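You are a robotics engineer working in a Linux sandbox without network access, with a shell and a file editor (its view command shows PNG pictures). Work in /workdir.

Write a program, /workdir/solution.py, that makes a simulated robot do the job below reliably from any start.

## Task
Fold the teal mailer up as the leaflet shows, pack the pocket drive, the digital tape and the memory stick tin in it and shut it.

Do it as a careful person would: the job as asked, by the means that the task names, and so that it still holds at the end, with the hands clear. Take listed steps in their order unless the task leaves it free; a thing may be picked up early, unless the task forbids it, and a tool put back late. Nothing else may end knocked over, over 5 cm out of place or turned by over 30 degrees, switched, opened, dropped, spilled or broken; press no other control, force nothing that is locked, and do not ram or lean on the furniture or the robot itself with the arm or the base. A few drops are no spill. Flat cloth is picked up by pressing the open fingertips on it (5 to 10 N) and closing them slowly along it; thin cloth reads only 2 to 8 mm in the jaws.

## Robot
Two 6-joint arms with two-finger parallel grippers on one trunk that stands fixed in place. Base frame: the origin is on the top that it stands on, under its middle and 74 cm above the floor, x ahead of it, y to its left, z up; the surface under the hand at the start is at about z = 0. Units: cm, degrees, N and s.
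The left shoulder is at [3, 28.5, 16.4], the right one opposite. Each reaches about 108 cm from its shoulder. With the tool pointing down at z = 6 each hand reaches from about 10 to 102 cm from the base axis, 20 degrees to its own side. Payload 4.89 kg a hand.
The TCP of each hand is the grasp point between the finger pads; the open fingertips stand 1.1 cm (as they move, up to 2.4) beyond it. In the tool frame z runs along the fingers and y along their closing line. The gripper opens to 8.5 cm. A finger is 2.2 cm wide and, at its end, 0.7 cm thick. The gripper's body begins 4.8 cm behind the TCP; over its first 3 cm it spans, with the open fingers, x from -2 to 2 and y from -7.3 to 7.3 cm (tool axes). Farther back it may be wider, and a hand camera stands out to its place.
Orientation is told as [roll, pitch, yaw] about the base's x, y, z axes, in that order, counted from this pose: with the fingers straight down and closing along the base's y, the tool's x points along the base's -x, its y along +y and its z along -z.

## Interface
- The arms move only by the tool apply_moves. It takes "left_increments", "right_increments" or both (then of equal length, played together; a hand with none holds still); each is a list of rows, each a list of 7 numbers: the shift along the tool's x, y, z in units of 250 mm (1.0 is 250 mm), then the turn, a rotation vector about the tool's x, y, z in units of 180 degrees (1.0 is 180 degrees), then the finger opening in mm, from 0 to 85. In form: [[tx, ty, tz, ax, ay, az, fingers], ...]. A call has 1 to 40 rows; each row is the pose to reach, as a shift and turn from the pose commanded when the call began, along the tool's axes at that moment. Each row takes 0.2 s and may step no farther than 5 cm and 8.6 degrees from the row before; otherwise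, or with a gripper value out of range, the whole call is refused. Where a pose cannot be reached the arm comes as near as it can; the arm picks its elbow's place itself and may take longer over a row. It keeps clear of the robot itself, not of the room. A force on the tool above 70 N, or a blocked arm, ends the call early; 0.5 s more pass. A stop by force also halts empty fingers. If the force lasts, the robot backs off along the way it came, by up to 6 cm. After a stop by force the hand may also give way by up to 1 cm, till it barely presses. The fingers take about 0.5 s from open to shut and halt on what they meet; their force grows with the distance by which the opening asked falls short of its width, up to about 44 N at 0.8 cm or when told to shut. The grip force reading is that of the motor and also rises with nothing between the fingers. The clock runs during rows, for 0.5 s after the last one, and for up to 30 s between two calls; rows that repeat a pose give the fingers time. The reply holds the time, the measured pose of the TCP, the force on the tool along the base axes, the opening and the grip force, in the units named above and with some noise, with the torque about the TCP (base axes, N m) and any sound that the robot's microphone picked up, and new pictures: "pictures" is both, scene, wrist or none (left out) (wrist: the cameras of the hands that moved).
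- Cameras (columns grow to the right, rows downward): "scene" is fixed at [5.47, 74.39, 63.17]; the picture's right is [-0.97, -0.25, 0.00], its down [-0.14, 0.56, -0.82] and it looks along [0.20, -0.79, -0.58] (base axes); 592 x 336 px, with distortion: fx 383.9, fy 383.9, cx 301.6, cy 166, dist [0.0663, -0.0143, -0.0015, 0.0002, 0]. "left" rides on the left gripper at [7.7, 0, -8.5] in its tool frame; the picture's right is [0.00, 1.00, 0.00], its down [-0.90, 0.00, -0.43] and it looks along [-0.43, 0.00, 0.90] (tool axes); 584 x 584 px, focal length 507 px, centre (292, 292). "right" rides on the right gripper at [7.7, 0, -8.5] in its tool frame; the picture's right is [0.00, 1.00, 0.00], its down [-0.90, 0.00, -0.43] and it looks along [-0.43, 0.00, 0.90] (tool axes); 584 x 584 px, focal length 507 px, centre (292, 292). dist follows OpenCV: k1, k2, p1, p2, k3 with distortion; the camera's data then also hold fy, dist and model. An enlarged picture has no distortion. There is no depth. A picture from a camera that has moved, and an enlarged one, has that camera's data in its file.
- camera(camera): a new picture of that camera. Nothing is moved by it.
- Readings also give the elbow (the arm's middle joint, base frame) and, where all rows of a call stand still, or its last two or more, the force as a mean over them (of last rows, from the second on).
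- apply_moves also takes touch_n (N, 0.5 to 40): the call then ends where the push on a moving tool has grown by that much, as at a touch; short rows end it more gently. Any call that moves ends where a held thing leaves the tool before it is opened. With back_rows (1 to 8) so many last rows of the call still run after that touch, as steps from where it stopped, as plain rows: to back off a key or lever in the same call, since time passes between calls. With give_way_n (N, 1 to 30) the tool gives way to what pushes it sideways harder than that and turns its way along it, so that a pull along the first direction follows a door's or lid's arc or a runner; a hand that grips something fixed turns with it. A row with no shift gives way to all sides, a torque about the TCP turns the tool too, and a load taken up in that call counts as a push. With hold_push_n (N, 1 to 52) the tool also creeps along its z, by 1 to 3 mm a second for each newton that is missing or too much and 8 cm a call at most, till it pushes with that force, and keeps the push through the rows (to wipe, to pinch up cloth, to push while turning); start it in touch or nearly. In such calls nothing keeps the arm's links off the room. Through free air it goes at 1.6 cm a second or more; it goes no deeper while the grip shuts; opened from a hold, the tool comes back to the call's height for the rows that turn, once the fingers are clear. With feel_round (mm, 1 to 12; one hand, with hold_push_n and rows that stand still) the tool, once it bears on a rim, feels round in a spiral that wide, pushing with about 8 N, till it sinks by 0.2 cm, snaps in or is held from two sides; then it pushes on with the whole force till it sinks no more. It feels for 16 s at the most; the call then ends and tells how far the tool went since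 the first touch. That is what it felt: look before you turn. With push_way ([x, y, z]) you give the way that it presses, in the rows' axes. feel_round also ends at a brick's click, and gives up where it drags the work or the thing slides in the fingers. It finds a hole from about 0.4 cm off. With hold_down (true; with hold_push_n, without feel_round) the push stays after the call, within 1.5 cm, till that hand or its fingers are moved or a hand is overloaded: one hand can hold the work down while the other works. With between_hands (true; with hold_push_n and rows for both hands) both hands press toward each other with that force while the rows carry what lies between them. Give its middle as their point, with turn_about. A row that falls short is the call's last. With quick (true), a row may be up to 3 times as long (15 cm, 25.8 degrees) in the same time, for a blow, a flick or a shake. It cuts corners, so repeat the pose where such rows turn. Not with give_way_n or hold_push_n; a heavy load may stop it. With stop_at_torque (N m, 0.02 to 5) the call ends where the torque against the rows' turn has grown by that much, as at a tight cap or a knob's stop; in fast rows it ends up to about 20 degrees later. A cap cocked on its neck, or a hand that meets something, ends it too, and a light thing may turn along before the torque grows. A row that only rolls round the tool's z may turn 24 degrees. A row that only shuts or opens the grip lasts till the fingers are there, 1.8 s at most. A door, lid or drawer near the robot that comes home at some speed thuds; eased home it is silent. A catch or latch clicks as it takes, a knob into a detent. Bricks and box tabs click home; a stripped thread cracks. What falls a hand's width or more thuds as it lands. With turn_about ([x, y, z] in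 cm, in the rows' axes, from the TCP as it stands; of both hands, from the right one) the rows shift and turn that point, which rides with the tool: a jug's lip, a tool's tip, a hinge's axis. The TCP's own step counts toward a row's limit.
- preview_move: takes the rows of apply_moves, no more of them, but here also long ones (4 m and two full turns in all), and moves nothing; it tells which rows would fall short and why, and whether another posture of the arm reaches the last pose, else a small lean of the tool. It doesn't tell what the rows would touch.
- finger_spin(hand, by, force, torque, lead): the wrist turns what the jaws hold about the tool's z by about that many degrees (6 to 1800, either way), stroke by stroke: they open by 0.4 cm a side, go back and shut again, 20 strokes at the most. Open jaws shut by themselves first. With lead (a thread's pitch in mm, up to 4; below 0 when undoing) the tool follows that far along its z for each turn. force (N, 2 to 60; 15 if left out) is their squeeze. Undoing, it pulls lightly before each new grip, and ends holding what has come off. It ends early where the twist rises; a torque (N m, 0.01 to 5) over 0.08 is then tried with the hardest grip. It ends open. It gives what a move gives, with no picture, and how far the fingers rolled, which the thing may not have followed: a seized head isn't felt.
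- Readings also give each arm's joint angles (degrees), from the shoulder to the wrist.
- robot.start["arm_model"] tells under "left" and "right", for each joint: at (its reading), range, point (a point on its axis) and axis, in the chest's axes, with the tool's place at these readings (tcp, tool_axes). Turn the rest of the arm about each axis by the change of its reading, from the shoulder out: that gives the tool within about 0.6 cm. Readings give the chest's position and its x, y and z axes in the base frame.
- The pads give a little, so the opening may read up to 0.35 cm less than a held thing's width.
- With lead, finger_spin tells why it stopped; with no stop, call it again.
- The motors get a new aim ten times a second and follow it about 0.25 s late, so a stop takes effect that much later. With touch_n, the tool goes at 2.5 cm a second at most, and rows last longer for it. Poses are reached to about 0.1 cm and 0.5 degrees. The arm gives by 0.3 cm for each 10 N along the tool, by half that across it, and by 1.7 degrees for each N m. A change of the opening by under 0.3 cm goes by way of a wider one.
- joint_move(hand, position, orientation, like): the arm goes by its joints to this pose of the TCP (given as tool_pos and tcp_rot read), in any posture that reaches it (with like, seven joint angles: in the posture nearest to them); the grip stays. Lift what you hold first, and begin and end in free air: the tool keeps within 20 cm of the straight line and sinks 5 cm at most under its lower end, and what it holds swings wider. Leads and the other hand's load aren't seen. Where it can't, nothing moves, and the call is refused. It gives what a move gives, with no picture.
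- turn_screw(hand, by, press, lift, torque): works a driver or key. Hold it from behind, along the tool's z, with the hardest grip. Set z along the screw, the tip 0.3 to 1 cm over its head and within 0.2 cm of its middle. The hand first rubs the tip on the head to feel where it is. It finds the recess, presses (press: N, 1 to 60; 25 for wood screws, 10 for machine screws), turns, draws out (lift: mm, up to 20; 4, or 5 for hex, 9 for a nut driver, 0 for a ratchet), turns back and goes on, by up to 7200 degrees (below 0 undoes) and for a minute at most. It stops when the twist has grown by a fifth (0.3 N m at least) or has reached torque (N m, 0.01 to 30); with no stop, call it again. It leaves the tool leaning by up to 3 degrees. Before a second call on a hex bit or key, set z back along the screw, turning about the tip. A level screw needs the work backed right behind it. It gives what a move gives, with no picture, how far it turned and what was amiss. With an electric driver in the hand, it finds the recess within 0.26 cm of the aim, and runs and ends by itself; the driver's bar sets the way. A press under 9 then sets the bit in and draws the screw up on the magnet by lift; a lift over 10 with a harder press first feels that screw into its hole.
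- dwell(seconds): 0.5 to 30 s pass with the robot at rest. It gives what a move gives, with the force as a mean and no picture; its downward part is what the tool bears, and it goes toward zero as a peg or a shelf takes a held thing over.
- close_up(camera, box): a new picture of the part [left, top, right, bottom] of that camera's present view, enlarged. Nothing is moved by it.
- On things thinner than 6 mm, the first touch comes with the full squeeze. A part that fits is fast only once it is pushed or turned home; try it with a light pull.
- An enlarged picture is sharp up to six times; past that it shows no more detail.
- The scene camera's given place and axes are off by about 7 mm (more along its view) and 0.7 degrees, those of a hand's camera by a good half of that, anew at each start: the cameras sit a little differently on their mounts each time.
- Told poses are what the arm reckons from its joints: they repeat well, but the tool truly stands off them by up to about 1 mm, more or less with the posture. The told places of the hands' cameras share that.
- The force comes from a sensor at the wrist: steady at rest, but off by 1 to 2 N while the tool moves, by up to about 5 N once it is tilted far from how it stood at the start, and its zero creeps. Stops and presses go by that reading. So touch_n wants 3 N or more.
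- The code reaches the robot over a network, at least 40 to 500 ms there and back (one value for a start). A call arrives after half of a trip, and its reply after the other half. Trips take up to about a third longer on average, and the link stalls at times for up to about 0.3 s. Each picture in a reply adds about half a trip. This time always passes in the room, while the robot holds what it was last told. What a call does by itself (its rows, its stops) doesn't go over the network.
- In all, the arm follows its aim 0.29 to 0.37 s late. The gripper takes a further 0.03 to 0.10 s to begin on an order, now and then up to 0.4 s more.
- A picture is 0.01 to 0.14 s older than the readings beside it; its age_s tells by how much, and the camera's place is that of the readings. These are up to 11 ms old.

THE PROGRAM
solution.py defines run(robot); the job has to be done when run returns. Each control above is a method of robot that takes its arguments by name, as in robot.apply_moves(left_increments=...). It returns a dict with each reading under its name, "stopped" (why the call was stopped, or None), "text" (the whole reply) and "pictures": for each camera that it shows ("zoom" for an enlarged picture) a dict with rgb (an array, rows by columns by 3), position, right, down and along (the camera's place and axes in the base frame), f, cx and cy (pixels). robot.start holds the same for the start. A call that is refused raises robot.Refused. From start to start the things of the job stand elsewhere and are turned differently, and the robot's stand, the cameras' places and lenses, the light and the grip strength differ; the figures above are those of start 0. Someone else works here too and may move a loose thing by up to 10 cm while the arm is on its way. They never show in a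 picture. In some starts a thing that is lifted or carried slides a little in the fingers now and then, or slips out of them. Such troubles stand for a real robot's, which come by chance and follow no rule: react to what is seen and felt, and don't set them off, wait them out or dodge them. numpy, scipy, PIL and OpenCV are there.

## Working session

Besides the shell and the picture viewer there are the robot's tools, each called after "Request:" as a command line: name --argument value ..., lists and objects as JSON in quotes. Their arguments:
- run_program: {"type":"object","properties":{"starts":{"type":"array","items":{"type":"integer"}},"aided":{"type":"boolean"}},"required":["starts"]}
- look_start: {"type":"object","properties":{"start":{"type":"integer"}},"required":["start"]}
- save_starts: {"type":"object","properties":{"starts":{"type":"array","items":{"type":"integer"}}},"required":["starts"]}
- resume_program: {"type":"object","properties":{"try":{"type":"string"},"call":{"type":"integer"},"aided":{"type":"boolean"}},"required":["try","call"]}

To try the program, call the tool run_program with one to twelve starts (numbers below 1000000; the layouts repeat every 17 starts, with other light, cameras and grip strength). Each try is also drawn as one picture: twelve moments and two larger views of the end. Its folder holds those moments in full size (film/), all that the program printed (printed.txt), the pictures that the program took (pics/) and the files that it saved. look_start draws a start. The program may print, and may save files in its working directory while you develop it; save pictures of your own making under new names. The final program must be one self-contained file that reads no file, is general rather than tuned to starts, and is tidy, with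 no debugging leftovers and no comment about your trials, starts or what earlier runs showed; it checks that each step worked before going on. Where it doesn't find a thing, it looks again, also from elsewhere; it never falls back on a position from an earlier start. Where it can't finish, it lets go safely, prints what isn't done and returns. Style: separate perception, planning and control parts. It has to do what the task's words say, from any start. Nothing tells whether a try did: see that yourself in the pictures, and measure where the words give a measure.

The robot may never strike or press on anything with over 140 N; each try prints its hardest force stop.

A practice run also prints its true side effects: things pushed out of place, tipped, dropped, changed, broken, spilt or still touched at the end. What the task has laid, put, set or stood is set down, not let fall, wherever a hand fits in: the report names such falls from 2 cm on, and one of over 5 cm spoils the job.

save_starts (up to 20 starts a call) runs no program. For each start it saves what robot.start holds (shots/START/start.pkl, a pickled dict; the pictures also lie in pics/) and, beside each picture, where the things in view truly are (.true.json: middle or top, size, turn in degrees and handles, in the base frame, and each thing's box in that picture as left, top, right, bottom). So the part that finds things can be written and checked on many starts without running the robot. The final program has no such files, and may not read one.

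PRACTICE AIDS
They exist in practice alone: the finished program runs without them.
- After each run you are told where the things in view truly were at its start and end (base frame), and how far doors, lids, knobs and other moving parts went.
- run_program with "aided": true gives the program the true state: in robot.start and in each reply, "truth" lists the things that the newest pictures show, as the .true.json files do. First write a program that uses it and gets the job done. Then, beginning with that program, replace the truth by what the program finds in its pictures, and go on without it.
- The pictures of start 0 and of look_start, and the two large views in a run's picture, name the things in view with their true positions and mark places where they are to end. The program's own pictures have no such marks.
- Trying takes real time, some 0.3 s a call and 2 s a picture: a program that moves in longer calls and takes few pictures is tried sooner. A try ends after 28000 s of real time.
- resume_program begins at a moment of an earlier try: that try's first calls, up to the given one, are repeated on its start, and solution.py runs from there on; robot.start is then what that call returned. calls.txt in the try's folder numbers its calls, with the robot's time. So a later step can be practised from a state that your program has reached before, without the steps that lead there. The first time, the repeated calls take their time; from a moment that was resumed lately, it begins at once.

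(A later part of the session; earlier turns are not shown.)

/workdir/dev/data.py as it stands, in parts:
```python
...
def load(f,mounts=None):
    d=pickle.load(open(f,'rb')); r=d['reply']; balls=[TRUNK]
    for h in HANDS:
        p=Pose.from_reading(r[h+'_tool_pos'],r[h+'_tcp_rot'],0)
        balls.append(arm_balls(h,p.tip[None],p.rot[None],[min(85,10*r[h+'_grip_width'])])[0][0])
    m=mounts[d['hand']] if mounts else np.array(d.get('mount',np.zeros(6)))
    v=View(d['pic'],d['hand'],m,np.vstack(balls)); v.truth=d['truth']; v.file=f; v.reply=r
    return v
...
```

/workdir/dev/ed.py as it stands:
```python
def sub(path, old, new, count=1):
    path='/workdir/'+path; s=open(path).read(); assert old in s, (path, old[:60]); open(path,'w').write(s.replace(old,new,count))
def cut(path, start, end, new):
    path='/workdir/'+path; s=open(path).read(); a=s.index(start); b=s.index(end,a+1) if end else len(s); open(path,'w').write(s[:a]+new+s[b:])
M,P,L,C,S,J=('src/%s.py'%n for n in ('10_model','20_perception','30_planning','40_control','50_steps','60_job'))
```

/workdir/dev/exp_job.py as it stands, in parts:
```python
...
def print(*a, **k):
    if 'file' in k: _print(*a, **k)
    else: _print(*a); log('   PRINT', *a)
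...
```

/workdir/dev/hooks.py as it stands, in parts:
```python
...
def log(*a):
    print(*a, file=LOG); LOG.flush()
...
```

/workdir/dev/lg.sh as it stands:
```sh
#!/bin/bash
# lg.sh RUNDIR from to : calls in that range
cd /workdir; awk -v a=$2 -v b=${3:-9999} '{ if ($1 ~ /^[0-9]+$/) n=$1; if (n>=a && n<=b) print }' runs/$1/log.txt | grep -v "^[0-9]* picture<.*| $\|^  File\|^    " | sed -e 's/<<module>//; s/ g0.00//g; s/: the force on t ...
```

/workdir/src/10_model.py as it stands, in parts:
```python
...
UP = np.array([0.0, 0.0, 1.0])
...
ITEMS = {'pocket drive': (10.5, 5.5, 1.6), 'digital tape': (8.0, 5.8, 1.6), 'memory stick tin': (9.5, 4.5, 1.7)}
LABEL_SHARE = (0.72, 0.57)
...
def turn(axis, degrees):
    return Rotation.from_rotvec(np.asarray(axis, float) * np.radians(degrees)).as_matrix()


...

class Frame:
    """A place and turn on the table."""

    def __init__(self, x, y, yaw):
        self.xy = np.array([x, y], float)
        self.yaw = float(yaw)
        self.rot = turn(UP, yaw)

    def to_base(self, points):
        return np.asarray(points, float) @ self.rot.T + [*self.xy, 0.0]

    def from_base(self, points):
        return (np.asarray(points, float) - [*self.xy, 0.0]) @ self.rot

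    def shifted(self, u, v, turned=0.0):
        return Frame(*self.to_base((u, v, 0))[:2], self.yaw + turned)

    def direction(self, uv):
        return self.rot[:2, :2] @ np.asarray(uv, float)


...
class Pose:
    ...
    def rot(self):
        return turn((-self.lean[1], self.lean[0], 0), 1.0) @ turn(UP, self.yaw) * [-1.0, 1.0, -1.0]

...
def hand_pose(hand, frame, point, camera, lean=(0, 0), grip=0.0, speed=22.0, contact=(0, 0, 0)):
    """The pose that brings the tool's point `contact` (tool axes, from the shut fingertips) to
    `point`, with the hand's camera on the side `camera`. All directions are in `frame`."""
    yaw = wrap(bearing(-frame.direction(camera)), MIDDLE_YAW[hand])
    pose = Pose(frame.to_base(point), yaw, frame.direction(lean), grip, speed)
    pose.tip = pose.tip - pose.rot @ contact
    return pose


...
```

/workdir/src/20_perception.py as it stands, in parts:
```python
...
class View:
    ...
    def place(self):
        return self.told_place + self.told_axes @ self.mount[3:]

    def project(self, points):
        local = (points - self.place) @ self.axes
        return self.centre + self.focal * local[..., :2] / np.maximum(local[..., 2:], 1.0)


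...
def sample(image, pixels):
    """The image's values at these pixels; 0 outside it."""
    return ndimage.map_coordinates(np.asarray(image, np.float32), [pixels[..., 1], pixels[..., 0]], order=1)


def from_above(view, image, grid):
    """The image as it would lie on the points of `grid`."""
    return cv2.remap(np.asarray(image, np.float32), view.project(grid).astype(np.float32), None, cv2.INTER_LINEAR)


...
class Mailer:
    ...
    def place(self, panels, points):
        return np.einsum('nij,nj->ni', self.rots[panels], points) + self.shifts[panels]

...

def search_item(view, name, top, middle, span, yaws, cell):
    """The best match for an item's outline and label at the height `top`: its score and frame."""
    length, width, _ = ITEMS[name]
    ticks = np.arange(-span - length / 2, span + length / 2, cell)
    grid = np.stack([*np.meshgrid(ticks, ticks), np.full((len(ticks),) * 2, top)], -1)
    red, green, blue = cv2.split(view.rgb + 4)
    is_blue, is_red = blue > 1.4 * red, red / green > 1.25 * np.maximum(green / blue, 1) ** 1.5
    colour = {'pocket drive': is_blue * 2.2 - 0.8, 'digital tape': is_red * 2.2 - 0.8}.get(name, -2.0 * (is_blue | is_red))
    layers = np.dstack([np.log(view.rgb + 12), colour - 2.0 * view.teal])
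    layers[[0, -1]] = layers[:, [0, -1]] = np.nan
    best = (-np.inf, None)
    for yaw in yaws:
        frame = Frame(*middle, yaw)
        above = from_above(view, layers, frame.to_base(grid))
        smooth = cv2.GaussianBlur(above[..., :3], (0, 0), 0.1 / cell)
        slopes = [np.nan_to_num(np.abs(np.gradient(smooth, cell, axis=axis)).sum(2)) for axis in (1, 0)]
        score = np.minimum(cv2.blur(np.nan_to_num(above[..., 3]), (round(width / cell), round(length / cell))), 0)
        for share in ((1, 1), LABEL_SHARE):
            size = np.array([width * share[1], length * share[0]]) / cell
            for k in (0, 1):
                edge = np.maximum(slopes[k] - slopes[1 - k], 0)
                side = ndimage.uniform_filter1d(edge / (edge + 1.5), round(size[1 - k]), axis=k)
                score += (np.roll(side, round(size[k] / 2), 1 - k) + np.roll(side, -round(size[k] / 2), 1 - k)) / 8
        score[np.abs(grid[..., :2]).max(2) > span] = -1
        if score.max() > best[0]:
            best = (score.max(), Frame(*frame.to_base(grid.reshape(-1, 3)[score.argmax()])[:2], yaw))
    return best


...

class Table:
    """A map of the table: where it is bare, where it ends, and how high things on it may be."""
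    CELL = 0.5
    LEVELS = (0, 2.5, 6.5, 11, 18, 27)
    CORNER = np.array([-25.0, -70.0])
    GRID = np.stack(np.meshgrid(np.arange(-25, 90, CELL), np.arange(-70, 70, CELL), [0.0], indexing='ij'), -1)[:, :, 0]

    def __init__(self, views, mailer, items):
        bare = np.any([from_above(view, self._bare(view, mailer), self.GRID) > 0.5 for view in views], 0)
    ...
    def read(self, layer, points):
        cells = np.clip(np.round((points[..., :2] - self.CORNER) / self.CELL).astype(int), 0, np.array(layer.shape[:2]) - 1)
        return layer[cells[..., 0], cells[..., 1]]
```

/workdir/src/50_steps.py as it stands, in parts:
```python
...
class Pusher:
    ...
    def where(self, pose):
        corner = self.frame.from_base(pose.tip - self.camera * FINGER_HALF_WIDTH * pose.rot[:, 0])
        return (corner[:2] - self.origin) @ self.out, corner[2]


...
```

View /workdir/tmp/v.png

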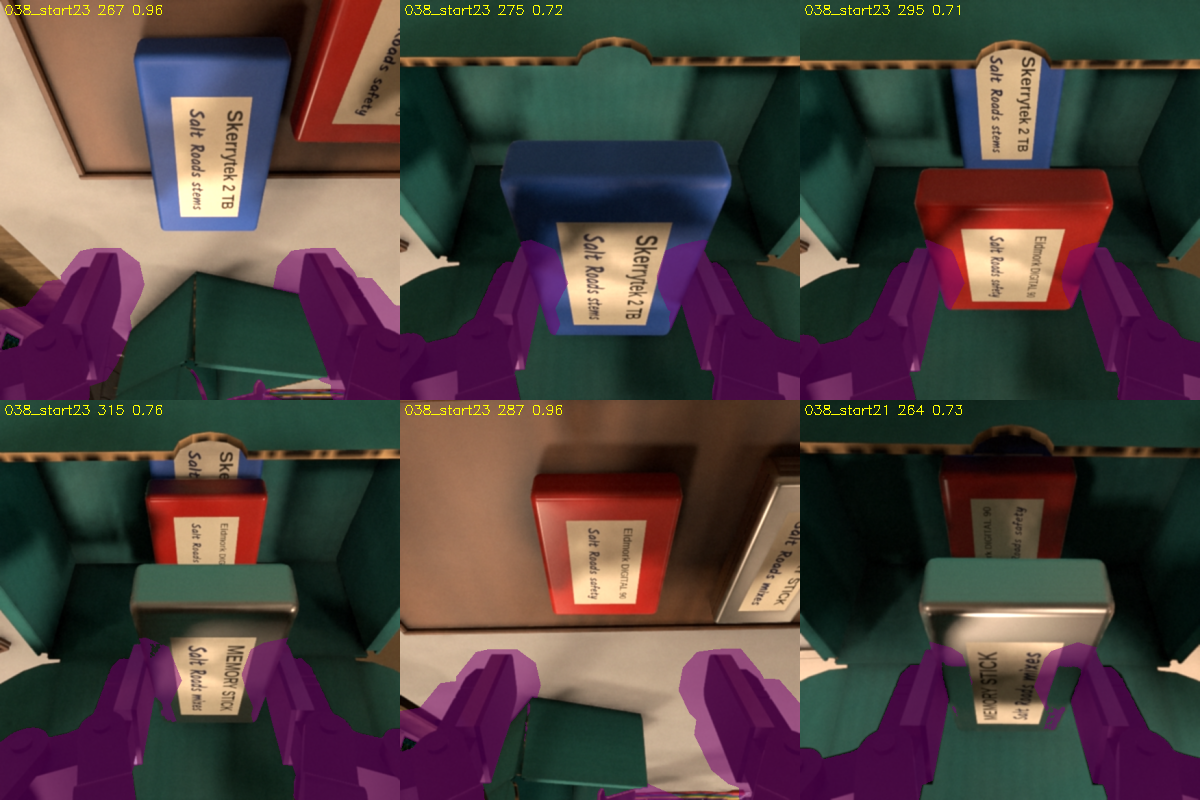

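```bash
cd /workdir
W=330 dev/lg.sh 038_start26 $(grep -m1 "^== 8" runs/038_start26/log.txt | sed 's/.*call \([0-9]*\).*/\1/') | grep -v "views_from\|LOOK" | head -14; echo; W=200 dev/lg.sh 038_start115 $(grep -m1 "^== 10" runs/038_start115/log.txt | sed 's/.*call \([0-9]*\).*/\1/') | grep -v "views_from\|LOOK" | tail -22; W=200 dev/lg.sh 038_start23 324 391 | grep -v "LOOK"
```

```text
== 8 pack the pocket drive call 209 t 516.2
 PLAN pocket drive left (40.0 -3.0 -96) 13.7s
210 travel<take_handle 533.9 L(-4.2 -6.9 8.96) g4.61 | B=85
212 take_handle<slide_by_handle 537.6 L(-4.2 -6.2 1.13) g0.29 | M[35.6, -10.3, 0.2] y-85 t0 ri=92
213 slide_by_handle<make_room 541.0 L(-4.3 -6.2 1.12) g0.29 f(0 -1 0) | M[39.8, -3.0, 0.2] y-96 t0
214 slide_by_handle<make_room 543.0 L(-4.2 -6.1 10.98) g3.01 f(0 0 -1) | 
 ROOM ['right', 'pocket drive'] 2.2
218 travel<hover_over 551.2 R(-27.3 -34.1 30.21) g6.91 f(1 -1 0) right hand out of reach, approached as far as the arm can: row 16 (row 16: the arm would meet the other arm; s | 
 PRINT Trying to pack the pocket drive: a hand could not get where it had to go.
== 8 pack the pocket drive call 221 t 555.4
 ITEM pocket drive None 0.4s
 ITEM pocket drive (8.0 28.2 0) err (0.15 -0.12) 5.5s
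 ROOM ['right', 'pocket drive'] 2.2
231 travel<hover_over 577.3 R(-28.3 -34.9 26.40) g6.91 f(1 -1 0) right hand out of reach, approached as far as the arm can: row 14 (row 14: the arm would meet the other arm; s | 

251 carry<fetch 656.3 lf(0 2 1) R(-0.0 0.3 10.39) g4.51 f(0 1 0) | tin[32.1, 7.7, 10.8] y-174 t0
 ITEM memory stick tin None 0.3s
253 carry<put_back 661.1 lf(0 2 2) R(32.3 3.0 10.49) f(0 2 -1) stopped in row 17: the held thing left the tool; the commanded pose is now the measured one | tin[33.6, -13.0, 0.9] y-127 t0
 PRINT Trying to pack the memory stick tin: it slipped out of the fingers.
254 withdraw<succeeds 662.8 R(35.3 -0.1 13.47) f(-1 2 -1) | 
== 10 pack the memory stick tin call 257 t 668.8
 ITEM memory stick tin None 0.4s
 ITEM memory stick tin (33.4 -12.7 143) err (0.33 -0.14) 4.9s
 ROOM ['right', 'memory stick tin'] 1.7
267 travel<hover_over 694.1 R(20.0 -1.0 13.85) g5.92 f(1 0 1) | 
 ITEM memory stick tin None 0.2s
 PRINT Trying to pack the memory stick tin: it is not where it was expected.
269 withdraw<succeeds 696.5 lf(0 2 2) R(22.9 -4.0 16.85) g5.92 f(1 1 0) | 
== 10 pack the memory stick tin call 272 t 699.8
 ITEM memory stick tin None 0.4s
 ITEM memory stick tin (33.4 -12.7 143) err (0.33 -0.14) 4.5s
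 ROOM ['right', 'memory stick tin'] 1.7
282 travel<hover_over 724.2 lf(1 3 2) R(20.2 -1.1 13.79) g5.92 f(1 0 1) | 
 ITEM memory stick tin None 0.2s
 PRINT Trying to pack the memory stick tin: it is not where it was expected.
284 withdraw<succeeds 726.7 lf(0 3 2) R(23.3 -4.0 16.76) g5.92 f(1 1 0) | 
 PRINT Not done: pack the memory stick tin, fold the left wing, fold the right wing, fold the tuck flap, fold the lid.
324 travel<hold_side 896.0 R(9.3 -4.9 9.51) g2.81 f(-2 1 0) | 
326 hold_side<fold_wing 899.7 R(9.6 -3.3 4.00) g0.95 f(-2 0 1) | M[35.6, 12.0, 0.2] y-79 t0 ri=96 drive[35.5, 12.0, 1.1] y11 t0 tape[37.7, 12.4, 2.7] y11 t0 tin[36.7, 12.2, 4.4] y11 t0
327 travel<fold_wing 903.3 L(-19.1 9.7 12.28) f(-2 1 1) rf(-2 0 1) | 
328 fold_wing<fold 908.6 L(-4.5 5.0 12.98) f(-2 -1 2) | M[35.9, 11.9, 0.2] y-80 t0 L=-5 lw=172 drive[35.8, 11.9, 1.1] y10 t0 tape[37.8, 12.2, 2.7] y10 t0 tin[36.8, 12.1, 4.4] y9 t0
329 wait<fold_wing 913.4 lf(-1 -1 2) | 
330 fold_wing<fold 916.8 L(-18.2 -0.8 12.85) f(-1 1 2) | M[35.8, 12.0, 0.2] y-80 t0 B=90 lw=100 drive[35.7, 12.0, 1.1] y10 t0 tape[37.7, 12.3, 2.7] y10 t0 tin[36.7, 12.1, 4.4] y10 t0
331 fold_wing<fold 919.4 lf(-2 1 2) R(15.5 -5.9 10.58) g2.81 f(-2 1 0) | M[35.7, 12.0, 0.2] y-79 t0
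332 travel<views_from 924.1 L(-15.6 3.1 41.99) g8.51 f(0 1 0) R(23.6 -4.6 42.04) g8.51 f(-1 1 0) | L=-1
== 12 fold the right wing call 334 t 924.1
 ROOM ['right'] 1.4
335 travel<hold_side 931.1 L(-9.5 -4.4 9.47) g2.81 f(-1 0 1) | 
337 hold_side<fold_wing 934.8 L(-9.5 -2.9 4.01) g0.95 f(-1 1 1) | li=91 drive[35.6, 12.0, 1.1] y10 t0 tape[37.6, 12.3, 2.7] y10 t0
338 travel<fold_wing 938.6 R(19.0 9.8 12.26) f(-2 -2 -2) | M[35.7, 12.0, 0.2] y-80 t0 tin[36.6, 12.1, 4.4] y10 t0
339 fold_wing<fold 944.5 lf(-3 3 0) R(4.9 4.3 13.08) f(-1 -1 2) | M[36.4, 12.4, 0.2] y-76 t0 L=2 T=44 rt=83 rw=172 drive[36.3, 12.4, 1.1] y14 t0 tape[38.3, 12.9, 2.7] y14 t0 tin[37.3, 12.7, 4.4] y14 t
340 wait<fold_wing 949.2 lf(-3 3 1) rf(-1 -1 3) | 
341 fold_wing<fold 952.6 R(18.2 -0.7 12.88) f(-4 -1 -2) | M[35.8, 12.0, 0.2] y-79 t0 rw=101 drive[35.7, 12.1, 1.1] y11 t0 tape[37.7, 12.4, 2.7] y11 t0 tin[36.7, 12.3, 4.4] y11 t0
342 fold_wing<fold 955.1 L(-15.5 -5.4 10.49) g2.81 rf(-3 -1 -1) | lt=88 drive[35.7, 12.0, 1.1] y11 t0 tin[36.7, 12.2, 4.4] y11 t0
343 travel<views_from 960.3 L(-15.8 3.1 41.98) g8.51 f(-1 0 0) R(23.6 -4.5 42.04) g8.51 f(-1 0 0) | L=-1 T=32
== 13 fold the tuck flap call 345 t 960.3
 ROOM ['left'] 2.1
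346 travel<hold_side 967.0 R(9.4 -4.8 9.42) g2.84 f(-2 0 0) | 
348 hold_side<crease_tuck 970.6 R(9.5 -3.1 4.00) g0.95 f(-2 1 1) | M[35.7, 12.1, 0.2] y-80 t0 ri=98 drive[35.7, 12.2, 1.1] y10 t0 tape[37.7, 12.5, 2.7] y10 t0 tin[36.7, 12.4, 4.4] y10 t0
349 travel<crease_tuck 975.4 L(0.2 6.6 25.51) f(-1 0 0) rf(-2 0 1) | tape[37.7, 12.4, 2.7] y10 t0 tin[36.7, 12.3, 4.4] y10 t0
350 crease_tuck<fold 979.5 L(0.2 1.7 19.33) f(-7 -5 38) | L=13 T=74 tin[36.7, 12.3, 4.3] y10 t0
351 crease_tuck<fold 982.2 L(0.1 3.2 27.82) f(-1 0 -1) | L=2 T=37 tape[37.6, 12.4, 2.7] y10 t0 tin[36.7, 12.3, 4.4] y10 t0
352 crease_tuck<fold 984.7 R(15.5 -5.6 10.46) g2.75 f(-2 0 0) | M[35.8, 12.1, 0.2] y-80 t0 tape[37.7, 12.4, 2.7] y10 t0
353 travel<views_from 989.5 L(-15.6 2.9 42.06) g8.51 f(-1 1 0) R(23.7 -4.1 42.02) g8.48 f(-1 0 0) | 
 PRINT Trying to fold the tuck flap: the crease "tuck" stands at 38 degrees, not 54.
356 travel<views_from 993.3 L(-15.7 2.9 41.93) g8.51 f(-1 1 0) R(23.7 -4.1 42.02) g8.48 f(-1 -1 0) | 
== 13 fold the tuck flap call 358 t 993.3
 ROOM ['left'] 2.1
359 travel<hold_side 999.9 R(9.5 -4.7 9.37) g2.81 f(-1 1 0) | 
361 hold_side<crease_tuck 1003.4 R(9.5 -3.1 3.90) g0.95 f(-1 0 0) | 
362 travel<crease_tuck 1008.1 L(0.1 6.5 25.52) f(-1 0 1) | drive[35.7, 12.2, 1.1] y9 t0
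363 crease_tuck<fold 1012.3 L(0.0 1.6 18.55) f(-3 -2 17) | L=9 T=97
364 crease_tuck<fold 1015.0 L(0.0 3.1 27.86) f(-1 0 0) | L=2 T=50
365 crease_tuck<fold 1018.1 R(15.5 -5.6 10.42) g2.84 f(-2 0 0) | rt=81
366 travel<views_from 1022.8 L(-15.6 2.9 42.02) g8.51 R(23.7 -4.1 41.94) g8.51 | 
== 14 fold the lid call 368 t 1022.8
 ROOM ['left'] 1.5
369 travel<shut_lid 1028.8 R(13.2 10.2 4.49) f(1 -2 -2) | 
371 shut_lid<fold 1032.1 R(0.2 7.3 1.49) f(1 -1 -3) | 
372 travel<shut_lid 1035.8 L(-0.1 7.1 22.06) g6.91 f(-1 1 -1) rf(1 -2 -2) | 
373 shut_lid<fold 1038.0 L(-0.1 4.7 18.86) g5.63 f(-1 1 0) rf(1 -2 -2) | L=4 T=53
374 knead<shut_lid 1039.6 L(-0.1 4.5 18.01) g5.17 f(-1 1 3) rf(1 -1 -2) | T=78
375 knead<shut_lid 1041.1 L(-0.1 4.1 17.19) g4.72 f(0 -1 4) rf(1 -2 -2) | L=8 T=107
376 knead<shut_lid 1042.8 L(-0.1 1.7 15.82) g4.84 f(0 0 5) rf(0 -1 -2) | L=20 T=111
377 knead<shut_lid 1044.5 L(-0.2 -0.8 13.42) g4.97 f(-2 0 4) rf(1 -1 -2) | L=32 T=113 tape[37.7, 12.5, 2.7] y10 t0 tin[36.7, 12.4, 4.4] y10 t0
378 knead<shut_lid 1046.9 L(-0.2 -2.0 11.09) g4.97 f(-1 0 4) rf(1 -1 -2) | L=49 drive[35.8, 12.2, 1.1] y9 t0 tin[36.8, 12.4, 4.4] y9 t0
379 knead<shut_lid 1048.4 L(-0.2 -2.7 9.70) g4.91 f(1 -1 4) rf(1 -1 -3) | M[35.9, 12.2, 0.2] y-81 t0 L=60 tape[37.8, 12.5, 2.7] y10 t0 tin[36.9, 12.4, 4.4] y9 t0
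380 knead<shut_lid 1050.1 L(-0.1 -3.3 8.89) g4.84 f(-1 -2 2) rf(1 -1 -3) stopped in row 2: the held thing left the tool; the commanded pose is now the measured one | M[36.1, 12.2, 0.2] y-81 t0 L=68 T=
381 knead<shut_lid 1051.4 L(-0.1 -3.4 8.55) g4.84 f(-2 -2 4) rf(1 -1 -2) | M[36.1, 12.1, 0.2] y-81 t0 L=70
382 knead<shut_lid 1052.8 L(-0.1 -3.6 8.39) g5.56 f(-1 2 3) rf(0 -1 -2) | M[36.0, 12.1, 0.2] y-81 t0 tape[37.9, 12.5, 2.7] y9 t0
383 knead<shut_lid 1054.3 L(-0.1 -4.2 8.63) g6.28 f(-1 1 1) rf(0 -1 -3) | M[35.9, 12.1, 0.2] y-81 t0 L=72 T=103 drive[35.9, 12.2, 1.1] y9 t0 tape[37.8, 12.4, 2.7] y9 t0 tin[37.0, 12.4, 4.4] y9 t0
384 shut_lid<fold 1056.6 L(-0.1 -4.8 7.28) g6.55 f(-1 0 2) rf(0 -1 -2) | L=91 T=89 drive[35.8, 12.2, 1.1] y9 t0
385 wait<shut_lid 1061.2 rf(1 -1 -3) | 
386 shut_lid<fold 1063.2 L(-0.1 -3.4 11.62) g6.55 f(-1 1 -1) R(12.9 10.5 4.59) f(1 -1 -2) | 
387 travel<views_from 1067.8 L(-15.7 2.4 41.93) g8.51 f(-1 1 0) R(23.8 -3.7 42.02) g8.51 | 
 PRINT The mailer is packed and shut.
390 travel<views_from 1072.8 R(19.0 -2.1 14.03) g8.51 f(-3 -1 -1) | 
 SIDE 107.13716554225248 89.88000046957656
```

```bash
cd /workdir && cat dev/data.py dev/geo.py && sed -n 1,40p dev/looks.py && cat dev/plan_test.py
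```

```text
"""Offline access to saved views."""
import glob,pickle,time,sys,numpy as np,cv2
G={}
for f in sorted(glob.glob('/workdir/src/*.py')): exec(compile(open(f).read(),f,'exec'),G)
globals().update({k:v for k,v in G.items() if not k.startswith('__')})
np.set_printoptions(suppress=True,precision=2,linewidth=200)
NAMES={'front':'front wall','back':'back wall','lid':'lid','tuck':'tuck flap'}
for s in ('left','right'):
    NAMES.update({f'{s} front ear':f'{s} front ear',f'{s} back ear':f'{s} back ear',f'{s} wing':f'{s} lid wing',f'{s} outer':f'{s} outer wall',f'{s} top':f'{s} wall top',f'{s} inner':f'{s} inner wall'})
def load(f,mounts=None):
    d=pickle.load(open(f,'rb')); r=d['reply']; balls=[TRUNK]
    for h in HANDS:
        p=Pose.from_reading(r[h+'_tool_pos'],r[h+'_tcp_rot'],0)
        balls.append(arm_balls(h,p.tip[None],p.rot[None],[min(85,10*r[h+'_grip_width'])])[0][0])
    m=mounts[d['hand']] if mounts else np.array(d.get('mount',np.zeros(6)))
    v=View(d['pic'],d['hand'],m,np.vstack(balls)); v.truth=d['truth']; v.file=f; v.reply=r
    return v
def true_mailer(v):
    m=v.truth['teal mailer']
    return Mailer(Frame(*m['centre'][:2],m['yaw']),{k:v.truth['teal mailer '+n]['now'] for k,n in NAMES.items() if 'teal mailer '+n in v.truth})
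def draw(v,mailer=None,gain=1.3):
    im=np.clip(v.rgb[:,:,::-1]*gain,0,255).astype(np.uint8).copy(); im[~v.seen]=im[~v.seen]//2+np.array([60,0,60],np.uint8)
    if mailer:
        for (*_,o),face,rot,sh in zip(PANELS.values(),mailer.facing(v),mailer.rots,mailer.shifts):
            cv2.polylines(im,[np.round(np.clip(v.project((o+face)@rot.T+sh),-2e4,2e4)*16).astype(np.int32)],True,(0,255,255),1,cv2.LINE_AA,4)
    return im
def sheet(ims,cols,w,out='/workdir/tmp/v.png',names=None):
    ims=[cv2.resize(im,(w,w*im.shape[0]//im.shape[1]),interpolation=cv2.INTER_AREA) for im in ims]
    for im,n in zip(ims,names or []): cv2.putText(im,n,(4,14),0,0.45,(0,255,255))
    ims+=[ims[0]*0]*(-len(ims)%cols)
    cv2.imwrite(out,np.vstack([np.hstack(ims[i:i+cols]) for i in range(0,len(ims),cols)]))
def survey_views(d):
    mounts={h:np.zeros(6) for h in HANDS}
    return [load(f,mounts) for f in sorted(glob.glob(d+'/view*.pkl'))[:6]],mounts
SURVEYS=sorted(glob.glob('/workdir/runs/032_*')+glob.glob('/workdir/runs/014_*'))
"""Offline clearance between the hand and the card."""
import glob,numpy as np
G={}
for f in sorted(glob.glob('/workdir/src/*.py')): exec(open(f).read(),G)
globals().update(G)
np.set_printoptions(suppress=True,precision=2,linewidth=200)
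def _samples(o,step=0.4):
    pts=[]
    for a,b in zip(o,np.roll(o,-1,0)):
        n=int(np.linalg.norm(b-a)/step)+1; pts+=[a+(b-a)*k/n for k in range(n)]
    lo,hi=o.min(0),o.max(0)
    for u in np.arange(lo[0],hi[0],step*1.6):
        for v in np.arange(lo[1],hi[1],step*1.6):
            if cv2.pointPolygonTest(o[:,:2].astype('f'),(u,v),False)>0: pts.append((u,v,CARD/2))
    return np.array(pts)
SAMP={n:_samples(p[3]) for n,p in PANELS.items()}
def box(P,lo,hi):
    d=np.maximum(np.array(lo)-P,P-np.array(hi)); return np.linalg.norm(np.maximum(d,0),axis=1)+np.minimum(d.max(1),0)
def link(P,a,b,r,hx):
    a,b=np.array(a),np.array(b); q=P[:,1:]-a; t=np.clip(q@(b-a)/((b-a)@(b-a)),0,1); d=np.stack([np.linalg.norm(q-t[:,None]*(b-a),axis=1)-r,abs(P[:,0])-hx],1)
    return np.linalg.norm(np.maximum(d,0),axis=1)+np.minimum(d.max(1),0)
def hand_sdf(pose,P):
    """dict part -> distances; coordinates x, |y|, h above the shut tip"""
    Q=(P-pose.tip)@pose.rot; Q[:,2]*=-1; Q[:,1]=abs(Q[:,1])
    g=pose.grip/20; t=TIP-finger_length(pose.grip); k=g/4.25
    kn=(5.6+0.7*np.sin(k*1.5),8.7+2.3*k)
    parts={'pad':box(Q,(-1.1,g-(0.7 if g==0 else 0),t),(1.1,g+0.65,t+3.8)),
     'backing':box(Q,(-0.8,g,t+0.6),(0.8,g+1.25,t+4.6)),
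     'links':np.min([link(Q,(g+0.8,t+4.5),(g+2.6,t+4.9),0.6,1.4),link(Q,(g+2.6,t+4.9),kn,0.7,1.4),link(Q,kn,(3.06,10.7),0.75,1.4),link(Q,(g+0.8,t+4.5),(1.3,10.1),0.6,1.95)],0),
     'body':np.min([box(Q,(-2,-3.0,7.2),(2,3.0,12)),box(Q,(-3,-4.0,10),(3,4.0,13)),np.maximum(np.hypot(Q[:,0],Q[:,1])-4,np.maximum(12-Q[:,2],Q[:,2]-33))],0),
     'backbox':box(Q,(-5.3,-1.6,10.7),(0,1.6,14.4)),'camera':box(Q,(0,-1.8,10.5),(9.8,1.8,14.4))}
    return parts
def card(folds,frame=BASE):
    return {n:frame.to_base(SAMP[n]@r.T+s) for n,(r,s) in panel_placements(folds).items()}
def clear(pose,pts,skip=(),only=None):
    """(distance, panel, part) list; pad/backing may touch the panels in skip"""
    out=[]
    for n,P in pts.items():
        if only and n not in only: continue
        for part,d in hand_sdf(pose,P).items():
            if n in skip and part in('pad','backing'): continue
            out.append((round(d.min()-CARD/2,2),n,part))
    return sorted(out)
def worst(pose,pts,skip=(),k=3):
    seen=[];o=[]
    for d,n,p in clear(pose,pts,skip):
        if n not in seen: seen.append(n); o.append(f'{n}/{p} {d}')
    return '; '.join(o[:k])
import sys; sys.path.insert(0,'dev')
from data import *
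import re
def looks(d):
    lines=open(d+'/log.txt').read().split('\n')
    for a,b in zip(lines,lines[1:]):
        if 'LOOK' in b:
            n=int(a.split()[0]); vs=[load(f'{d}/view{k:03d}.pkl') for k in (n-1,n)]
            SH={'F':'front','B':'back','L':'lid','T':'tuck',**{''.join(w[0] for w in k.split()):k for k in PANELS if ' ' in k}}
            M=Mailer(Frame(*map(float,re.search(r'\((.*?)\)',b).group(1).split())),{SH[k]:float(x) for k,x in re.findall(r'(\w+)=(-?\d+)',b)})
            yield n,vs,refine(M,vs,reaches=(0.4,))
if __name__=='__main__':
  for s in (17,18,19,20,27):
    for n,vs,M in looks(f'runs/037_start{s}'):
        T=true_mailer(vs[0])
        if M.folds.get('back',0)>70 and 'right outer' not in M.folds:
            print(s,n,' | '.join('%.0f: %d %.2f'%(T.folds.get(k,999),*flap_fold(M,vs,k)) for k in PANELS if 'ear' in k or 'wing' in k or k=='tuck'))
import sys; sys.path.insert(0,'dev')
from data import *
import os
def table_of(d):
    vs,mounts=survey_views(d); m,xy,yaw=pickle.load(open(d+'/cal.pkl','rb'))
    for h in HANDS: mounts[h][:]=m[h]
    M=Mailer(Frame(*xy,yaw),{}); its=[Frame(*vs[-1].truth[n]['centre'][:2],vs[-1].truth[n]['yaw']+90) for n in ITEMS]
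    return Table(vs,M,its),M,its
def stage(tb,M,st,later):
    t=time.time(); after={**M.folds,**st.folds}
    try:
        hand,route=(None,None) if room_in_place(tb,M,st).max()>ENOUGH_ROOM else plan_move(tb,M,st,later)
        F=route[-1] if route else M.frame; var=st.variants[room_in_place(tb,M.moved(F),st).argmax()]
        r=room_in_place(tb,M.moved(F),st).max()
        txt=f"{[v for v in var if isinstance(v,(str,int))]} room {r:.1f}"
        if route:
            P=np.array([[*f.xy,f.yaw] for f in route]); txt+=f" by {hand} to {F.xy} {wrap(F.yaw):.0f} card {card_room(tb,P,[M.folds]).min():.1f}"+(f" hand {hand_room(tb,P,hand,handle(hand,NOMINAL)).min():.1f}" if hand else '')
    except Failure as e: txt=str(e); F=M.frame
    if route or os.environ.get('V'): print('  ',st.name,txt,f'{time.time()-t:.0f}s')
    return Mailer(F,after)
if __name__=='__main__':
  for d in [d for d in SURVEYS if not sys.argv[1:] or d.split('start')[-1] in sys.argv[1:]]:
    tb,M,its=table_of(d); print(d[-11:],M.frame.xy,round(M.frame.yaw)); ALL=TRAY_STAGES+LID_STAGES
    for k,st in enumerate(ALL):
        if st is LID_STAGES[0]:
            ps=[packing(n,it) for n,it in zip(ITEMS,its)]; os.environ['V']='1'
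            for j,p in enumerate(ps): M=stage(tb,M,p,ps[j+1:]+LID_STAGES)
            os.environ['V']=''
        M=stage(tb,M,st,ALL[k+1:])
```

```bash
cd /workdir && cp -r src dev/src_038 && python - <<'E'
import sys; sys.path.insert(0,'dev')
from ed import *
cut(M,'class Frame:','BASE = ','''def attitude(yaw, lean):
    """The axes of a thing that is turned by `yaw`, and whose top then leans by a level vector of degrees."""
    return turn((-lean[1], lean[0], 0), 1.0) @ turn(UP, yaw)


class Frame:
    """The place of a thing's underside, its turn and its lean."""

    def __init__(self, x, y, yaw, z=0.0, lean=(0, 0)):
        self.origin = np.array([x, y, z], float)
        self.xy, self.yaw, self.z, self.lean = self.origin[:2], float(yaw), float(z), np.array(lean, float)
        self.rot = attitude(yaw, lean)

    def to_base(self, points):
        return np.asarray(points, float) @ self.rot.T + self.origin

    def from_base(self, points):
        return (np.asarray(points, float) - self.origin) @ self.rot

    def shifted(self, u, v, z=0.0, turned=0.0):
        x, y, z = self.to_base((u, v, z))
        return Frame(x, y, self.yaw + turned, z, self.lean)

    def same_way_round(self, other):
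        return self.shifted(0, 0, 0, 180 * round((other.yaw - self.yaw) / 180))

    def direction(self, uv):
        return self.rot[:2, :2] @ np.asarray(uv, float)


''')
sub(M,"return turn((-self.lean[1], self.lean[0], 0), 1.0) @ turn(UP, self.yaw) * [-1.0, 1.0, -1.0]","return attitude(self.yaw, self.lean) * [-1.0, 1.0, -1.0]")
sub(M,"yaw, frame.direction(lean), grip, speed)","yaw, frame.lean + frame.direction(lean), grip, speed)")
cut(P,'def search_item(','class Table:','''def search_item(view, name, floor, middle, span, yaws, cell):
    """The best match for the outline and label of an item that lies level at the height `floor`: its score and frame."""
    length, width, thickness = ITEMS[name]
    ticks = np.arange(-span - length / 2, span + length / 2, cell)
    grid = np.stack([*np.meshgrid(ticks, ticks), np.full((len(ticks),) * 2, floor + thickness)], -1)
    red, green, blue = cv2.split(view.rgb + 4)
    is_blue, is_red = (blue > 1.4 * red) & ~view.teal, red / green > 1.25 * np.maximum(green / blue, 1) ** 1.5
    colour = {'pocket drive': is_blue * 2.2 - 0.8, 'digital tape': is_red * 2.2 - 0.8}.get(name, -2.0 * (is_blue | is_red))
    layers = np.dstack([np.log(view.rgb + 12), colour, -2.0 * view.teal])
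    layers[[0, -1]] = layers[:, [0, -1]] = np.nan
    best = (-np.inf, None)
    for yaw in yaws:
        frame = Frame(*middle, yaw)
        above = from_above(view, layers, frame.to_base(grid))
        smooth = cv2.GaussianBlur(above[..., :3], (0, 0), 0.1 / cell)
        slopes = [np.nan_to_num(np.abs(np.gradient(smooth, cell, axis=axis)).sum(2)) for axis in (1, 0)]
        score = np.where(np.abs(grid[..., :2]).max(2) > span, -9.0, 0.0)
        for layer, share in ((3, (1, 1)), (4, LABEL_SHARE)):
            size = np.array([width * share[1], length * share[0]]) / cell
            score += np.minimum(cv2.blur(np.nan_to_num(above[..., layer]), [round(side) for side in size]), 0)
            for k in (0, 1):
                edge = np.maximum(slopes[k] - slopes[1 - k], 0)
                side = ndimage.uniform_filter1d(edge / (edge + 1.5), round(size[1 - k]), axis=k)
                score += (np.roll(side, round(size[k] / 2), 1 - k) + np.roll(side, -round(size[k] / 2), 1 - k)) / 8
        if score.max() > best[0]:
            best = (score.max(), frame.shifted(*grid.reshape(-1, 3)[score.argmax(), :2], floor))
    return best


def label_rim(view, name, frame, reach):
    """For each side of an item's label: two of its points, where the picture shows them, and the way across the side there."""
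    length, width, thickness = ITEMS[name]
    half = np.array([width * LABEL_SHARE[1], length * LABEL_SHARE[0], 0]) / 2
    tones, parts, ways = np.log(view.rgb[..., 1] + 12), np.linspace(0, 1, 24), np.linspace(-reach, reach, 21)
    shifts = ways[:, None, None] * (1 - parts) + ways[:, None] * parts
    for out in np.array([(1, 0, 0), (-1, 0, 0), (0, 1, 0), (0, -1, 0)]):
        points = half * (out + np.outer(1.6 * parts - 0.8, np.cross(out, UP))) + thickness * UP
        lines = points + shifts.reshape(-1, len(parts), 1) * out
        inner, outer = (view.project(frame.to_base(lines + step * out)) for step in (-0.08, 0.08))
        contrast = sample(tones, inner) - sample(tones, outer)
        clearness = np.maximum(np.quantile(contrast, 0.3, 1), -0.3 * np.quantile(contrast, 0.7, 1))
        inner, outer = inner[clearness.argmax(), [0, -1]], outer[clearness.argmax(), [0, -1]]
        normal = (outer[1] - outer[0])[::-1] * (1, -1)
        yield points[[0, -1]], (inner + outer) / 2, normal / np.linalg.norm(normal), clearness.max()


def fit_label(view, name, frame):
    """Fits an item's place, height and lean to the rim of its label."""
    prior = values = np.array([*frame.xy, frame.yaw, frame.z, 0, 0])
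    spread = np.array([3, 3, 10, 0.7, 5, 5])

    def misfit(values, sides):
        frame = Frame(*values[:4], values[4:])
        gaps = np.concatenate([(view.project(frame.to_base(points)) - pixels) @ normal for points, pixels, normal, _ in sides])
        return np.r_[2 * np.sign(gaps) * np.sqrt(np.log1p(gaps ** 2)), (values - prior) / spread]

    for reach in (0.6, 0.3):
        sides = list(label_rim(view, name, Frame(*values[:4], values[4:]), reach))
        result = optimize.least_squares(misfit, values, args=(sides,), x_scale=spread)
        values = result.x
    frame = Frame(*values[:4], values[4:])
    frame.debug = result.fun[:8], [side[3] for side in sides], sides
    return frame


def find_item(views, name, floors, middle, span):
    """The frame of an item (v along its length) within `span` of `middle` and near one of the heights `floors`, or None."""
    rough = [(*search_item(view, name, floor, middle, span, range(0, 180, 6), 0.25), view) for view in views for floor in floors]
    _, frame, view = max(rough, key=lambda result: result[0])
    score, frame = search_item(view, name, frame.z, frame.xy, 1, frame.yaw + np.arange(-4, 5), 0.06)
    frame = fit_label(view, name, frame); frame.score = score
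    return frame


''')
E
cat > dev/items_test.py <<'E'
import sys; sys.path.insert(0,'dev')
from data import *
import re
def close_views(pat):
    for d in sorted(glob.glob('runs/'+pat)):
        lines=open(d+'/log.txt').read().split('\n')
        for z,a,b in zip(lines,lines[1:],lines[2:]):
            if 'ITEM' in b and 'picture' in a and ('hover_over' in z or 'carry' in z):
                name=[n for n in ITEMS if n in b][0]
                yield d[5:],int(a.split()[0]),name,'carry' in z
if __name__=='__main__':
  for d,n,name,held in close_views('03[578]_*'):
    v=load(f'runs/{d}/view{n:03d}.pkl'); T=v.truth[name]; c=np.array(T['centre']); t=time.time()
    f=find_item([v],name,(9,10) if held else (0,1,2),c[:2]+(0.7,-0.7),3)
    e=-f.from_base(c)+(0,0,ITEMS[name][2]/2)
    print(d,n,name[-5:],'H' if held else '%.0f'%v.place[2],'sc %.2f'%f.score,e,'tilt %.0f/%d'%(np.linalg.norm(f.lean),T['tilt']),'res %.1f'%np.abs(f.debug[0]).max(),'con %.2f'%min(f.debug[1]))
E
python dev/items_test.py
```

```text
035_start0 164 drive 19 sc 0.46 [-0.17  0.41 -0.42] tilt 2/0 res 0.6 con 0.56
035_start0 166 drive 12 sc 0.51 [-0.18  0.36 -0.25] tilt 0/0 res 0.8 con 0.54
037_start19 183 drive 20 sc 0.47 [ 0.13  0.34 -0.39] tilt 1/0 res 0.2 con 0.62
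037_start19 185 drive 13 sc 0.54 [ 0.14  0.4  -0.21] tilt 0/0 res 0.3 con 0.62
037_start19 192 drive H sc 0.69 [-0.17 -0.51 -0.04] tilt 0/0 res 0.5 con 0.53
037_start19 206 drive 20 sc 0.52 [ 0.13  0.48 -0.44] tilt 1/0 res 0.3 con 0.63
037_start19 208 drive 13 sc 0.68 [ 0.11  0.4  -0.19] tilt 0/0 res 1.1 con 0.59
037_start19 215 drive H sc 0.68 [-0.12 -0.61 -0.09] tilt 0/0 res 0.8 con 0.56
037_start19 225  tape 20 sc 0.65 [ 0.1   0.39 -0.35] tilt 1/0 res 0.5 con 0.88
037_start19 227  tape 13 sc 0.72 [ 0.08  0.48 -0.25] tilt 1/0 res 0.8 con 0.98
037_start19 234  tape H sc 0.75 [-0.1  -0.36  0.07] tilt 0/0 res 2.1 con 0.84
037_start19 245  tape 20 sc 0.64 [ 0.12  0.33 -0.3 ] tilt 0/0 res 0.3 con 0.85
037_start19 247  tape 13 sc 0.72 [ 0.11  0.38 -0.19] tilt 1/0 res 0.7 con 0.95
037_start19 254  tape H sc 0.74 [-0.07 -0.45 -0.1 ] tilt 0/0 res 0.4 con 0.82
037_start20 194 drive 20 sc 0.65 [ 0.12  0.18 -0.06] tilt 1/0 res 0.6 con 0.54
037_start20 196 drive 13 sc 0.65 [0.12 0.2  0.09] tilt 0/0 res 0.3 con 0.48
037_start20 203 drive H sc 0.47 [-0.29 -0.38  0.15] tilt 0/0 res 0.3 con 0.38
037_start20 213  tape 20 sc 0.70 [0.11 0.01 0.11] tilt 0/0 res 0.1 con 0.98
037_start20 215  tape 13 sc 0.62 [0.15 0.12 0.15] tilt 0/0 res 0.6 con 0.88
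037_start20 222  tape H sc 0.57 [-0.32 -0.27  0.17] tilt 0/0 res 0.8 con 0.56
037_start20 233  tape 20 sc 0.65 [0.09 0.04 0.06] tilt 0/0 res 0.5 con 0.98
037_start20 235  tape 13 sc 0.62 [0.12 0.02 0.25] tilt 0/0 res 0.8 con 0.88
037_start20 242  tape H sc 0.48 [-0.25 -1.21  0.02] tilt 1/2 res 4.0 con 0.00
037_start24 174 drive 20 sc 0.54 [ 0.01  0.61 -0.29] tilt 1/0 res 0.3 con 0.66
037_start24 176 drive 13 sc 0.63 [-0.07  0.68 -0.1 ] tilt 1/0 res 0.3 con 0.66
037_start24 183 drive H sc 0.59 [ 0.15 -0.73  0.04] tilt 1/0 res 0.7 con 0.55
037_start24 193  tape 20 sc 0.65 [-0.09  0.49 -0.14] tilt 0/0 res 0.6 con 1.11
037_start24 195  tape 13 sc 0.67 [-0.11  0.47  0.08] tilt 1/0 res 0.5 con 1.09
037_start24 202  tape H sc 0.71 [ 0.15 -0.45  0.18] tilt 0/0 res 1.7 con 0.80
037_start24 213  tape 20 sc 0.64 [ 0.02  0.52 -0.18] tilt 1/0 res 1.0 con 1.09
037_start24 215  tape 13 sc 0.66 [-0.06  0.52  0.04] tilt 0/0 res 1.1 con 1.09
037_start24 222  tape H sc 0.70 [ 0.23 -0.35  0.23] tilt 1/0 res 0.6 con 0.73
037_start27 203 drive 19 sc 0.52 [ 0.    0.71 -0.78] tilt 4/0 res 1.4 con 0.70
037_start27 205 drive 12 sc 0.73 [-0.04  0.53 -0.53] tilt 1/0 res 0.5 con 0.70
037_start27 212 drive H sc 0.57 [-0.06 -0.25 -0.24] tilt 1/0 res 0.9 con 0.61
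037_start27 222  tape 19 sc 0.57 [-0.02 -0.07 -0.28] tilt 8/0 res 2.5 con 1.11
037_start27 224  tape 12 sc 0.76 [-0.04  0.32 -0.34] tilt 0/0 res 0.7 con 1.23
037_start27 231  tape H sc 0.44 [-0.13 -0.14 -0.21] tilt 1/0 res 0.1 con 0.87
037_start27 242  tape 19 sc 0.53 [-0.08  0.16 -0.5 ] tilt 2/0 res 2.4 con 1.13
037_start27 244  tape 12 sc 0.76 [-0.11  0.32 -0.38] tilt 1/0 res 0.6 con 1.22
037_start27 251  tape H sc 0.60 [-0.16 -0.21 -0.29] tilt 0/0 res 0.7 con 0.89
038_start115 202 drive 19 sc 0.34 [-0.04  0.58 -0.29] tilt 3/0 res 0.7 con -0.00
038_start115 204 drive 12 sc 0.57 [-0.03  0.53 -0.16] tilt 0/0 res 0.5 con 0.59
038_start115 212 drive H sc 0.56 [ 0.03 -0.43 -0.03] tilt 2/2 res 1.5 con 0.52
038_start115 222  tape 19 sc 0.62 [-0.01  0.26 -0.19] tilt 1/0 res 0.1 con 0.82
038_start115 224  tape 12 sc 0.65 [-0.    0.3  -0.07] tilt 1/0 res 1.6 con 0.69
038_start115 232  tape H sc 0.71 [ 0.   -0.4   0.03] tilt 1/0 res 0.6 con 0.63
038_start115 242 k tin 20 sc 0.49 [ 0.05 -2.03 -0.44] tilt 5/0 res 2.9 con 0.05
038_start115 244 k tin 13 sc 0.67 [ 0.01 -0.22 -0.04] tilt 1/0 res 2.3 con 0.38
038_start115 252 k tin H sc 0.59 [ 0.03 -0.42  0.03] tilt 1/0 res 1.1 con 0.43
038_start115 268 k tin 20 sc 0.33 [-0.57  0.67  1.05] tilt 10/0 res 2.6 con 0.08
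038_start115 283 k tin 20 sc 0.38 [ 0.28 -1.23 -2.23] tilt 7/0 res 3.3 con 0.09
038_start21 214 drive 19 sc 0.48 [-0.2   0.42 -0.23] tilt 2/0 res 0.9 con 0.59
038_start21 216 drive 12 sc 0.57 [-0.24  0.43 -0.17] tilt 0/0 res 0.5 con 0.56
038_start21 224 drive H sc 0.61 [ 0.25 -0.29 -0.05] tilt 0/0 res 1.3 con 0.46
038_start21 234  tape 19 sc 0.64 [-0.15  0.32 -0.18] tilt 0/0 res 0.9 con 1.00
038_start21 236  tape 12 sc 0.67 [-0.18  0.35 -0.05] tilt 0/0 res 0.7 con 0.77
038_start21 244  tape H sc 0.68 [ 0.17 -0.25 -0.  ] tilt 0/0 res 0.7 con 0.64
038_start21 254 k tin 20 sc 0.51 [-0.21  0.34 -0.3 ] tilt 1/0 res 0.6 con 0.26
038_start21 256 k tin 13 sc 0.70 [-0.26  0.27 -0.06] tilt 1/0 res 0.0 con 0.23
038_start21 264 k tin H sc 0.50 [0.23 0.09 0.17] tilt 1/0 res 3.4 con 0.12
038_start21 283 k tin 20 sc 0.43 [-0.13  1.25 -0.25] tilt 6/0 res 3.5 con 0.01
038_start21 285 k tin 13 sc 0.65 [-0.23  0.11 -0.23] tilt 6/0 res 2.4 con 0.08
038_start21 293 k tin H sc 0.50 [ 0.29 -0.13  0.01] tilt 0/0 res 1.6 con 0.17
038_start21 312 k tin 20 sc 0.50 [-0.18  1.92 -0.26] tilt 5/0 res 1.2 con 0.02
038_start21 314 k tin 13 sc 0.59 [-0.42 -2.02  1.65] tilt 9/0 res 4.3 con 0.02
038_start21 322 k tin H sc 0.48 [ 0.21 -0.05  0.05] tilt 1/0 res 0.4 con 0.08
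038_start23 211 drive 20 sc 0.55 [-0.11  0.45 -0.41] tilt 0/0 res 0.2 con 0.57
038_start23 213 drive 13 sc 0.52 [-0.09  0.5  -0.26] tilt 0/0 res 1.5 con 0.54
038_start23 235 drive 20 sc 0.56 [-0.    0.45 -0.45] tilt 3/3 res 0.3 con 0.60
038_start23 237 drive 13 sc 0.67 [-0.02  0.46 -0.27] tilt 3/3 res 0.2 con 0.58
038_start23 265 drive 20 sc 0.61 [-0.11  0.42 -0.43] tilt 4/3 res 0.6 con 0.58
038_start23 267 drive 13 sc 0.66 [-0.09  0.43 -0.23] tilt 3/3 res 0.5 con 0.58
038_start23 275 drive H sc 0.56 [ 0.07 -1.83 -0.17] tilt 1/3 res 4.1 con 0.05
038_start23 285  tape 20 sc 0.69 [-0.05  0.36 -0.34] tilt 1/0 res 0.5 con 0.76
038_start23 287  tape 13 sc 0.71 [-0.01  0.44 -0.19] tilt 0/0 res 1.3 con 0.73
038_start23 295  tape H sc 0.59 [ 0.07 -1.1  -0.14] tilt 1/2 res 3.2 con 0.00
038_start23 305 k tin 20 sc 0.60 [-0.08  0.51 -0.54] tilt 1/0 res 0.3 con 0.24
038_start23 307 k tin 13 sc 0.63 [-0.61  2.41 -3.18] tilt 13/0 res 3.7 con 0.07
038_start23 315 k tin H sc 0.65 [ 0.05 -0.53 -0.09] tilt 1/0 res 2.1 con 0.53
```

```bash
cd /workdir && cat > tmp/t1.py <<'E'
import sys; sys.path.insert(0,'dev')
from data import *
from items_test import close_views
A=[]
for d in sorted(glob.glob('runs/03[78]_*')):
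    m=pickle.load(open(d+'/state01.pkl','rb'))['mounts']; A+=[m['left'],m['right']]
A=np.array(A); print('mean',A.mean(0),'sd',A.std(0))
seen=set()
for d,n,name,held in close_views('03[578]_*'):
    if name!='pocket drive' or (d,held) in seen: continue
    v=load(f'runs/{d}/view{n:03d}.pkl')
    if not held and v.place[2]>15: continue
    seen.add((d,held)); T=v.truth[name]; c=np.array(T['centre']); out=[]; m=v.mount.copy()
    for k in (1,0):
        v.mount=m*k
        f=find_item([v],name,(c[2]-0.8,),c[:2],2); out.append((f.to_base((0,0,0.8))-c)@v.axes)
    print(d,n,held,m,*out)
E
python tmp/t1.py; python - <<'E'
import pickle
d=pickle.load(open('/workdir/runs/038_start23/view213.pkl','rb'))
print({k:v for k,v in d['pic'].items() if k!='rgb'}); print(d['truth']['pocket drive'])
E
```

```text
mean [ 0.08  0.03 -0.06 -0.02  0.01  0.15] sd [0.24 0.25 0.31 0.29 0.27 0.48]
035_start0 166 False [0.13 0.06 0.13 0.   0.1  0.61] [0.18 0.01 0.43] [ 0.16 -0.05 -0.19]
037_start19 185 False [ 0.33  0.66 -0.1  -0.17  0.33 -0.27] [-0.15  0.07  0.44] [-0.15 -0.17  0.77]
037_start19 192 True [ 0.33  0.66 -0.1  -0.17  0.33 -0.27] [-0.17  0.3   0.54] [-0.15  0.01  0.68]
037_start20 196 False [ 0.23  0.27  0.07 -0.2  -0.16 -0.5 ] [-0.12  0.19  0.09] [0.01 0.41 0.61]
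037_start20 203 True [ 0.23  0.27  0.07 -0.2  -0.16 -0.5 ] [-0.3   0.34  0.2 ] [-0.16  0.55  0.67]
037_start24 176 False [ 0.14 -0.44 -0.25  0.42  0.31 -0.27] [0.07 0.32 0.66] [-0.21  0.05  0.92]
037_start24 183 True [ 0.14 -0.44 -0.25  0.42  0.31 -0.27] [0.15 0.43 0.35] [-0.16  0.19  0.82]
037_start27 205 False [ 0.1   0.31 -0.63  0.11  0.23  0.75] [ 0.05 -0.09  0.72] [-0.12 -0.28 -0.12]
037_start27 212 True [ 0.1   0.31 -0.63  0.11  0.23  0.75] [-0.07 -0.04  0.36] [-0.3  -0.21 -0.25]
038_start115 204 False [ 0.4  -0.08  0.28 -0.03  0.24  0.69] [0.03 0.2  0.45] [ 0.08  0.07 -0.22]
038_start115 212 True [ 0.4  -0.08  0.28 -0.03  0.24  0.69] [0.01 0.23 0.29] [ 0.15 -0.22 -0.33]
038_start21 216 False [ 0.1   0.17 -0.76 -0.27 -0.02  0.35] [0.23 0.13 0.4 ] [0.49 0.19 0.03]
038_start21 224 True [ 0.1   0.17 -0.76 -0.27 -0.02  0.35] [0.24 0.08 0.07] [ 0.43  0.17 -0.14]
038_start23 213 False [ 0.22 -0.13  0.05 -0.33  0.01 -0.7 ] [0.1  0.1  0.57] [0.47 0.16 1.23]
038_start23 275 True [ 0.22 -0.13  0.05 -0.33  0.01 -0.7 ] [0.01 0.45 0.59] [0.4  0.36 1.28]
{'position': array([ 64.15, -20.75,  12.67]), 'right': array([-7.880e-01, -6.158e-01,  1.000e-04]), 'down': array([-0.368 ,  0.471 ,  0.8017]), 'along': array([-0.4937,  0.6317, -0.5978]), 'f': 507.3, 'cx': 292.0, 'cy': 292.0, 'age_s': 0.032}
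{'name': 'pocket drive', 'centre': [57.3, -11.9, 1.3], 'size': [10.5, 5.5, 1.6], 'yaw': 128.0, 'tilt': 0, 'foot_top_z': [0.5, 2.1]}
```

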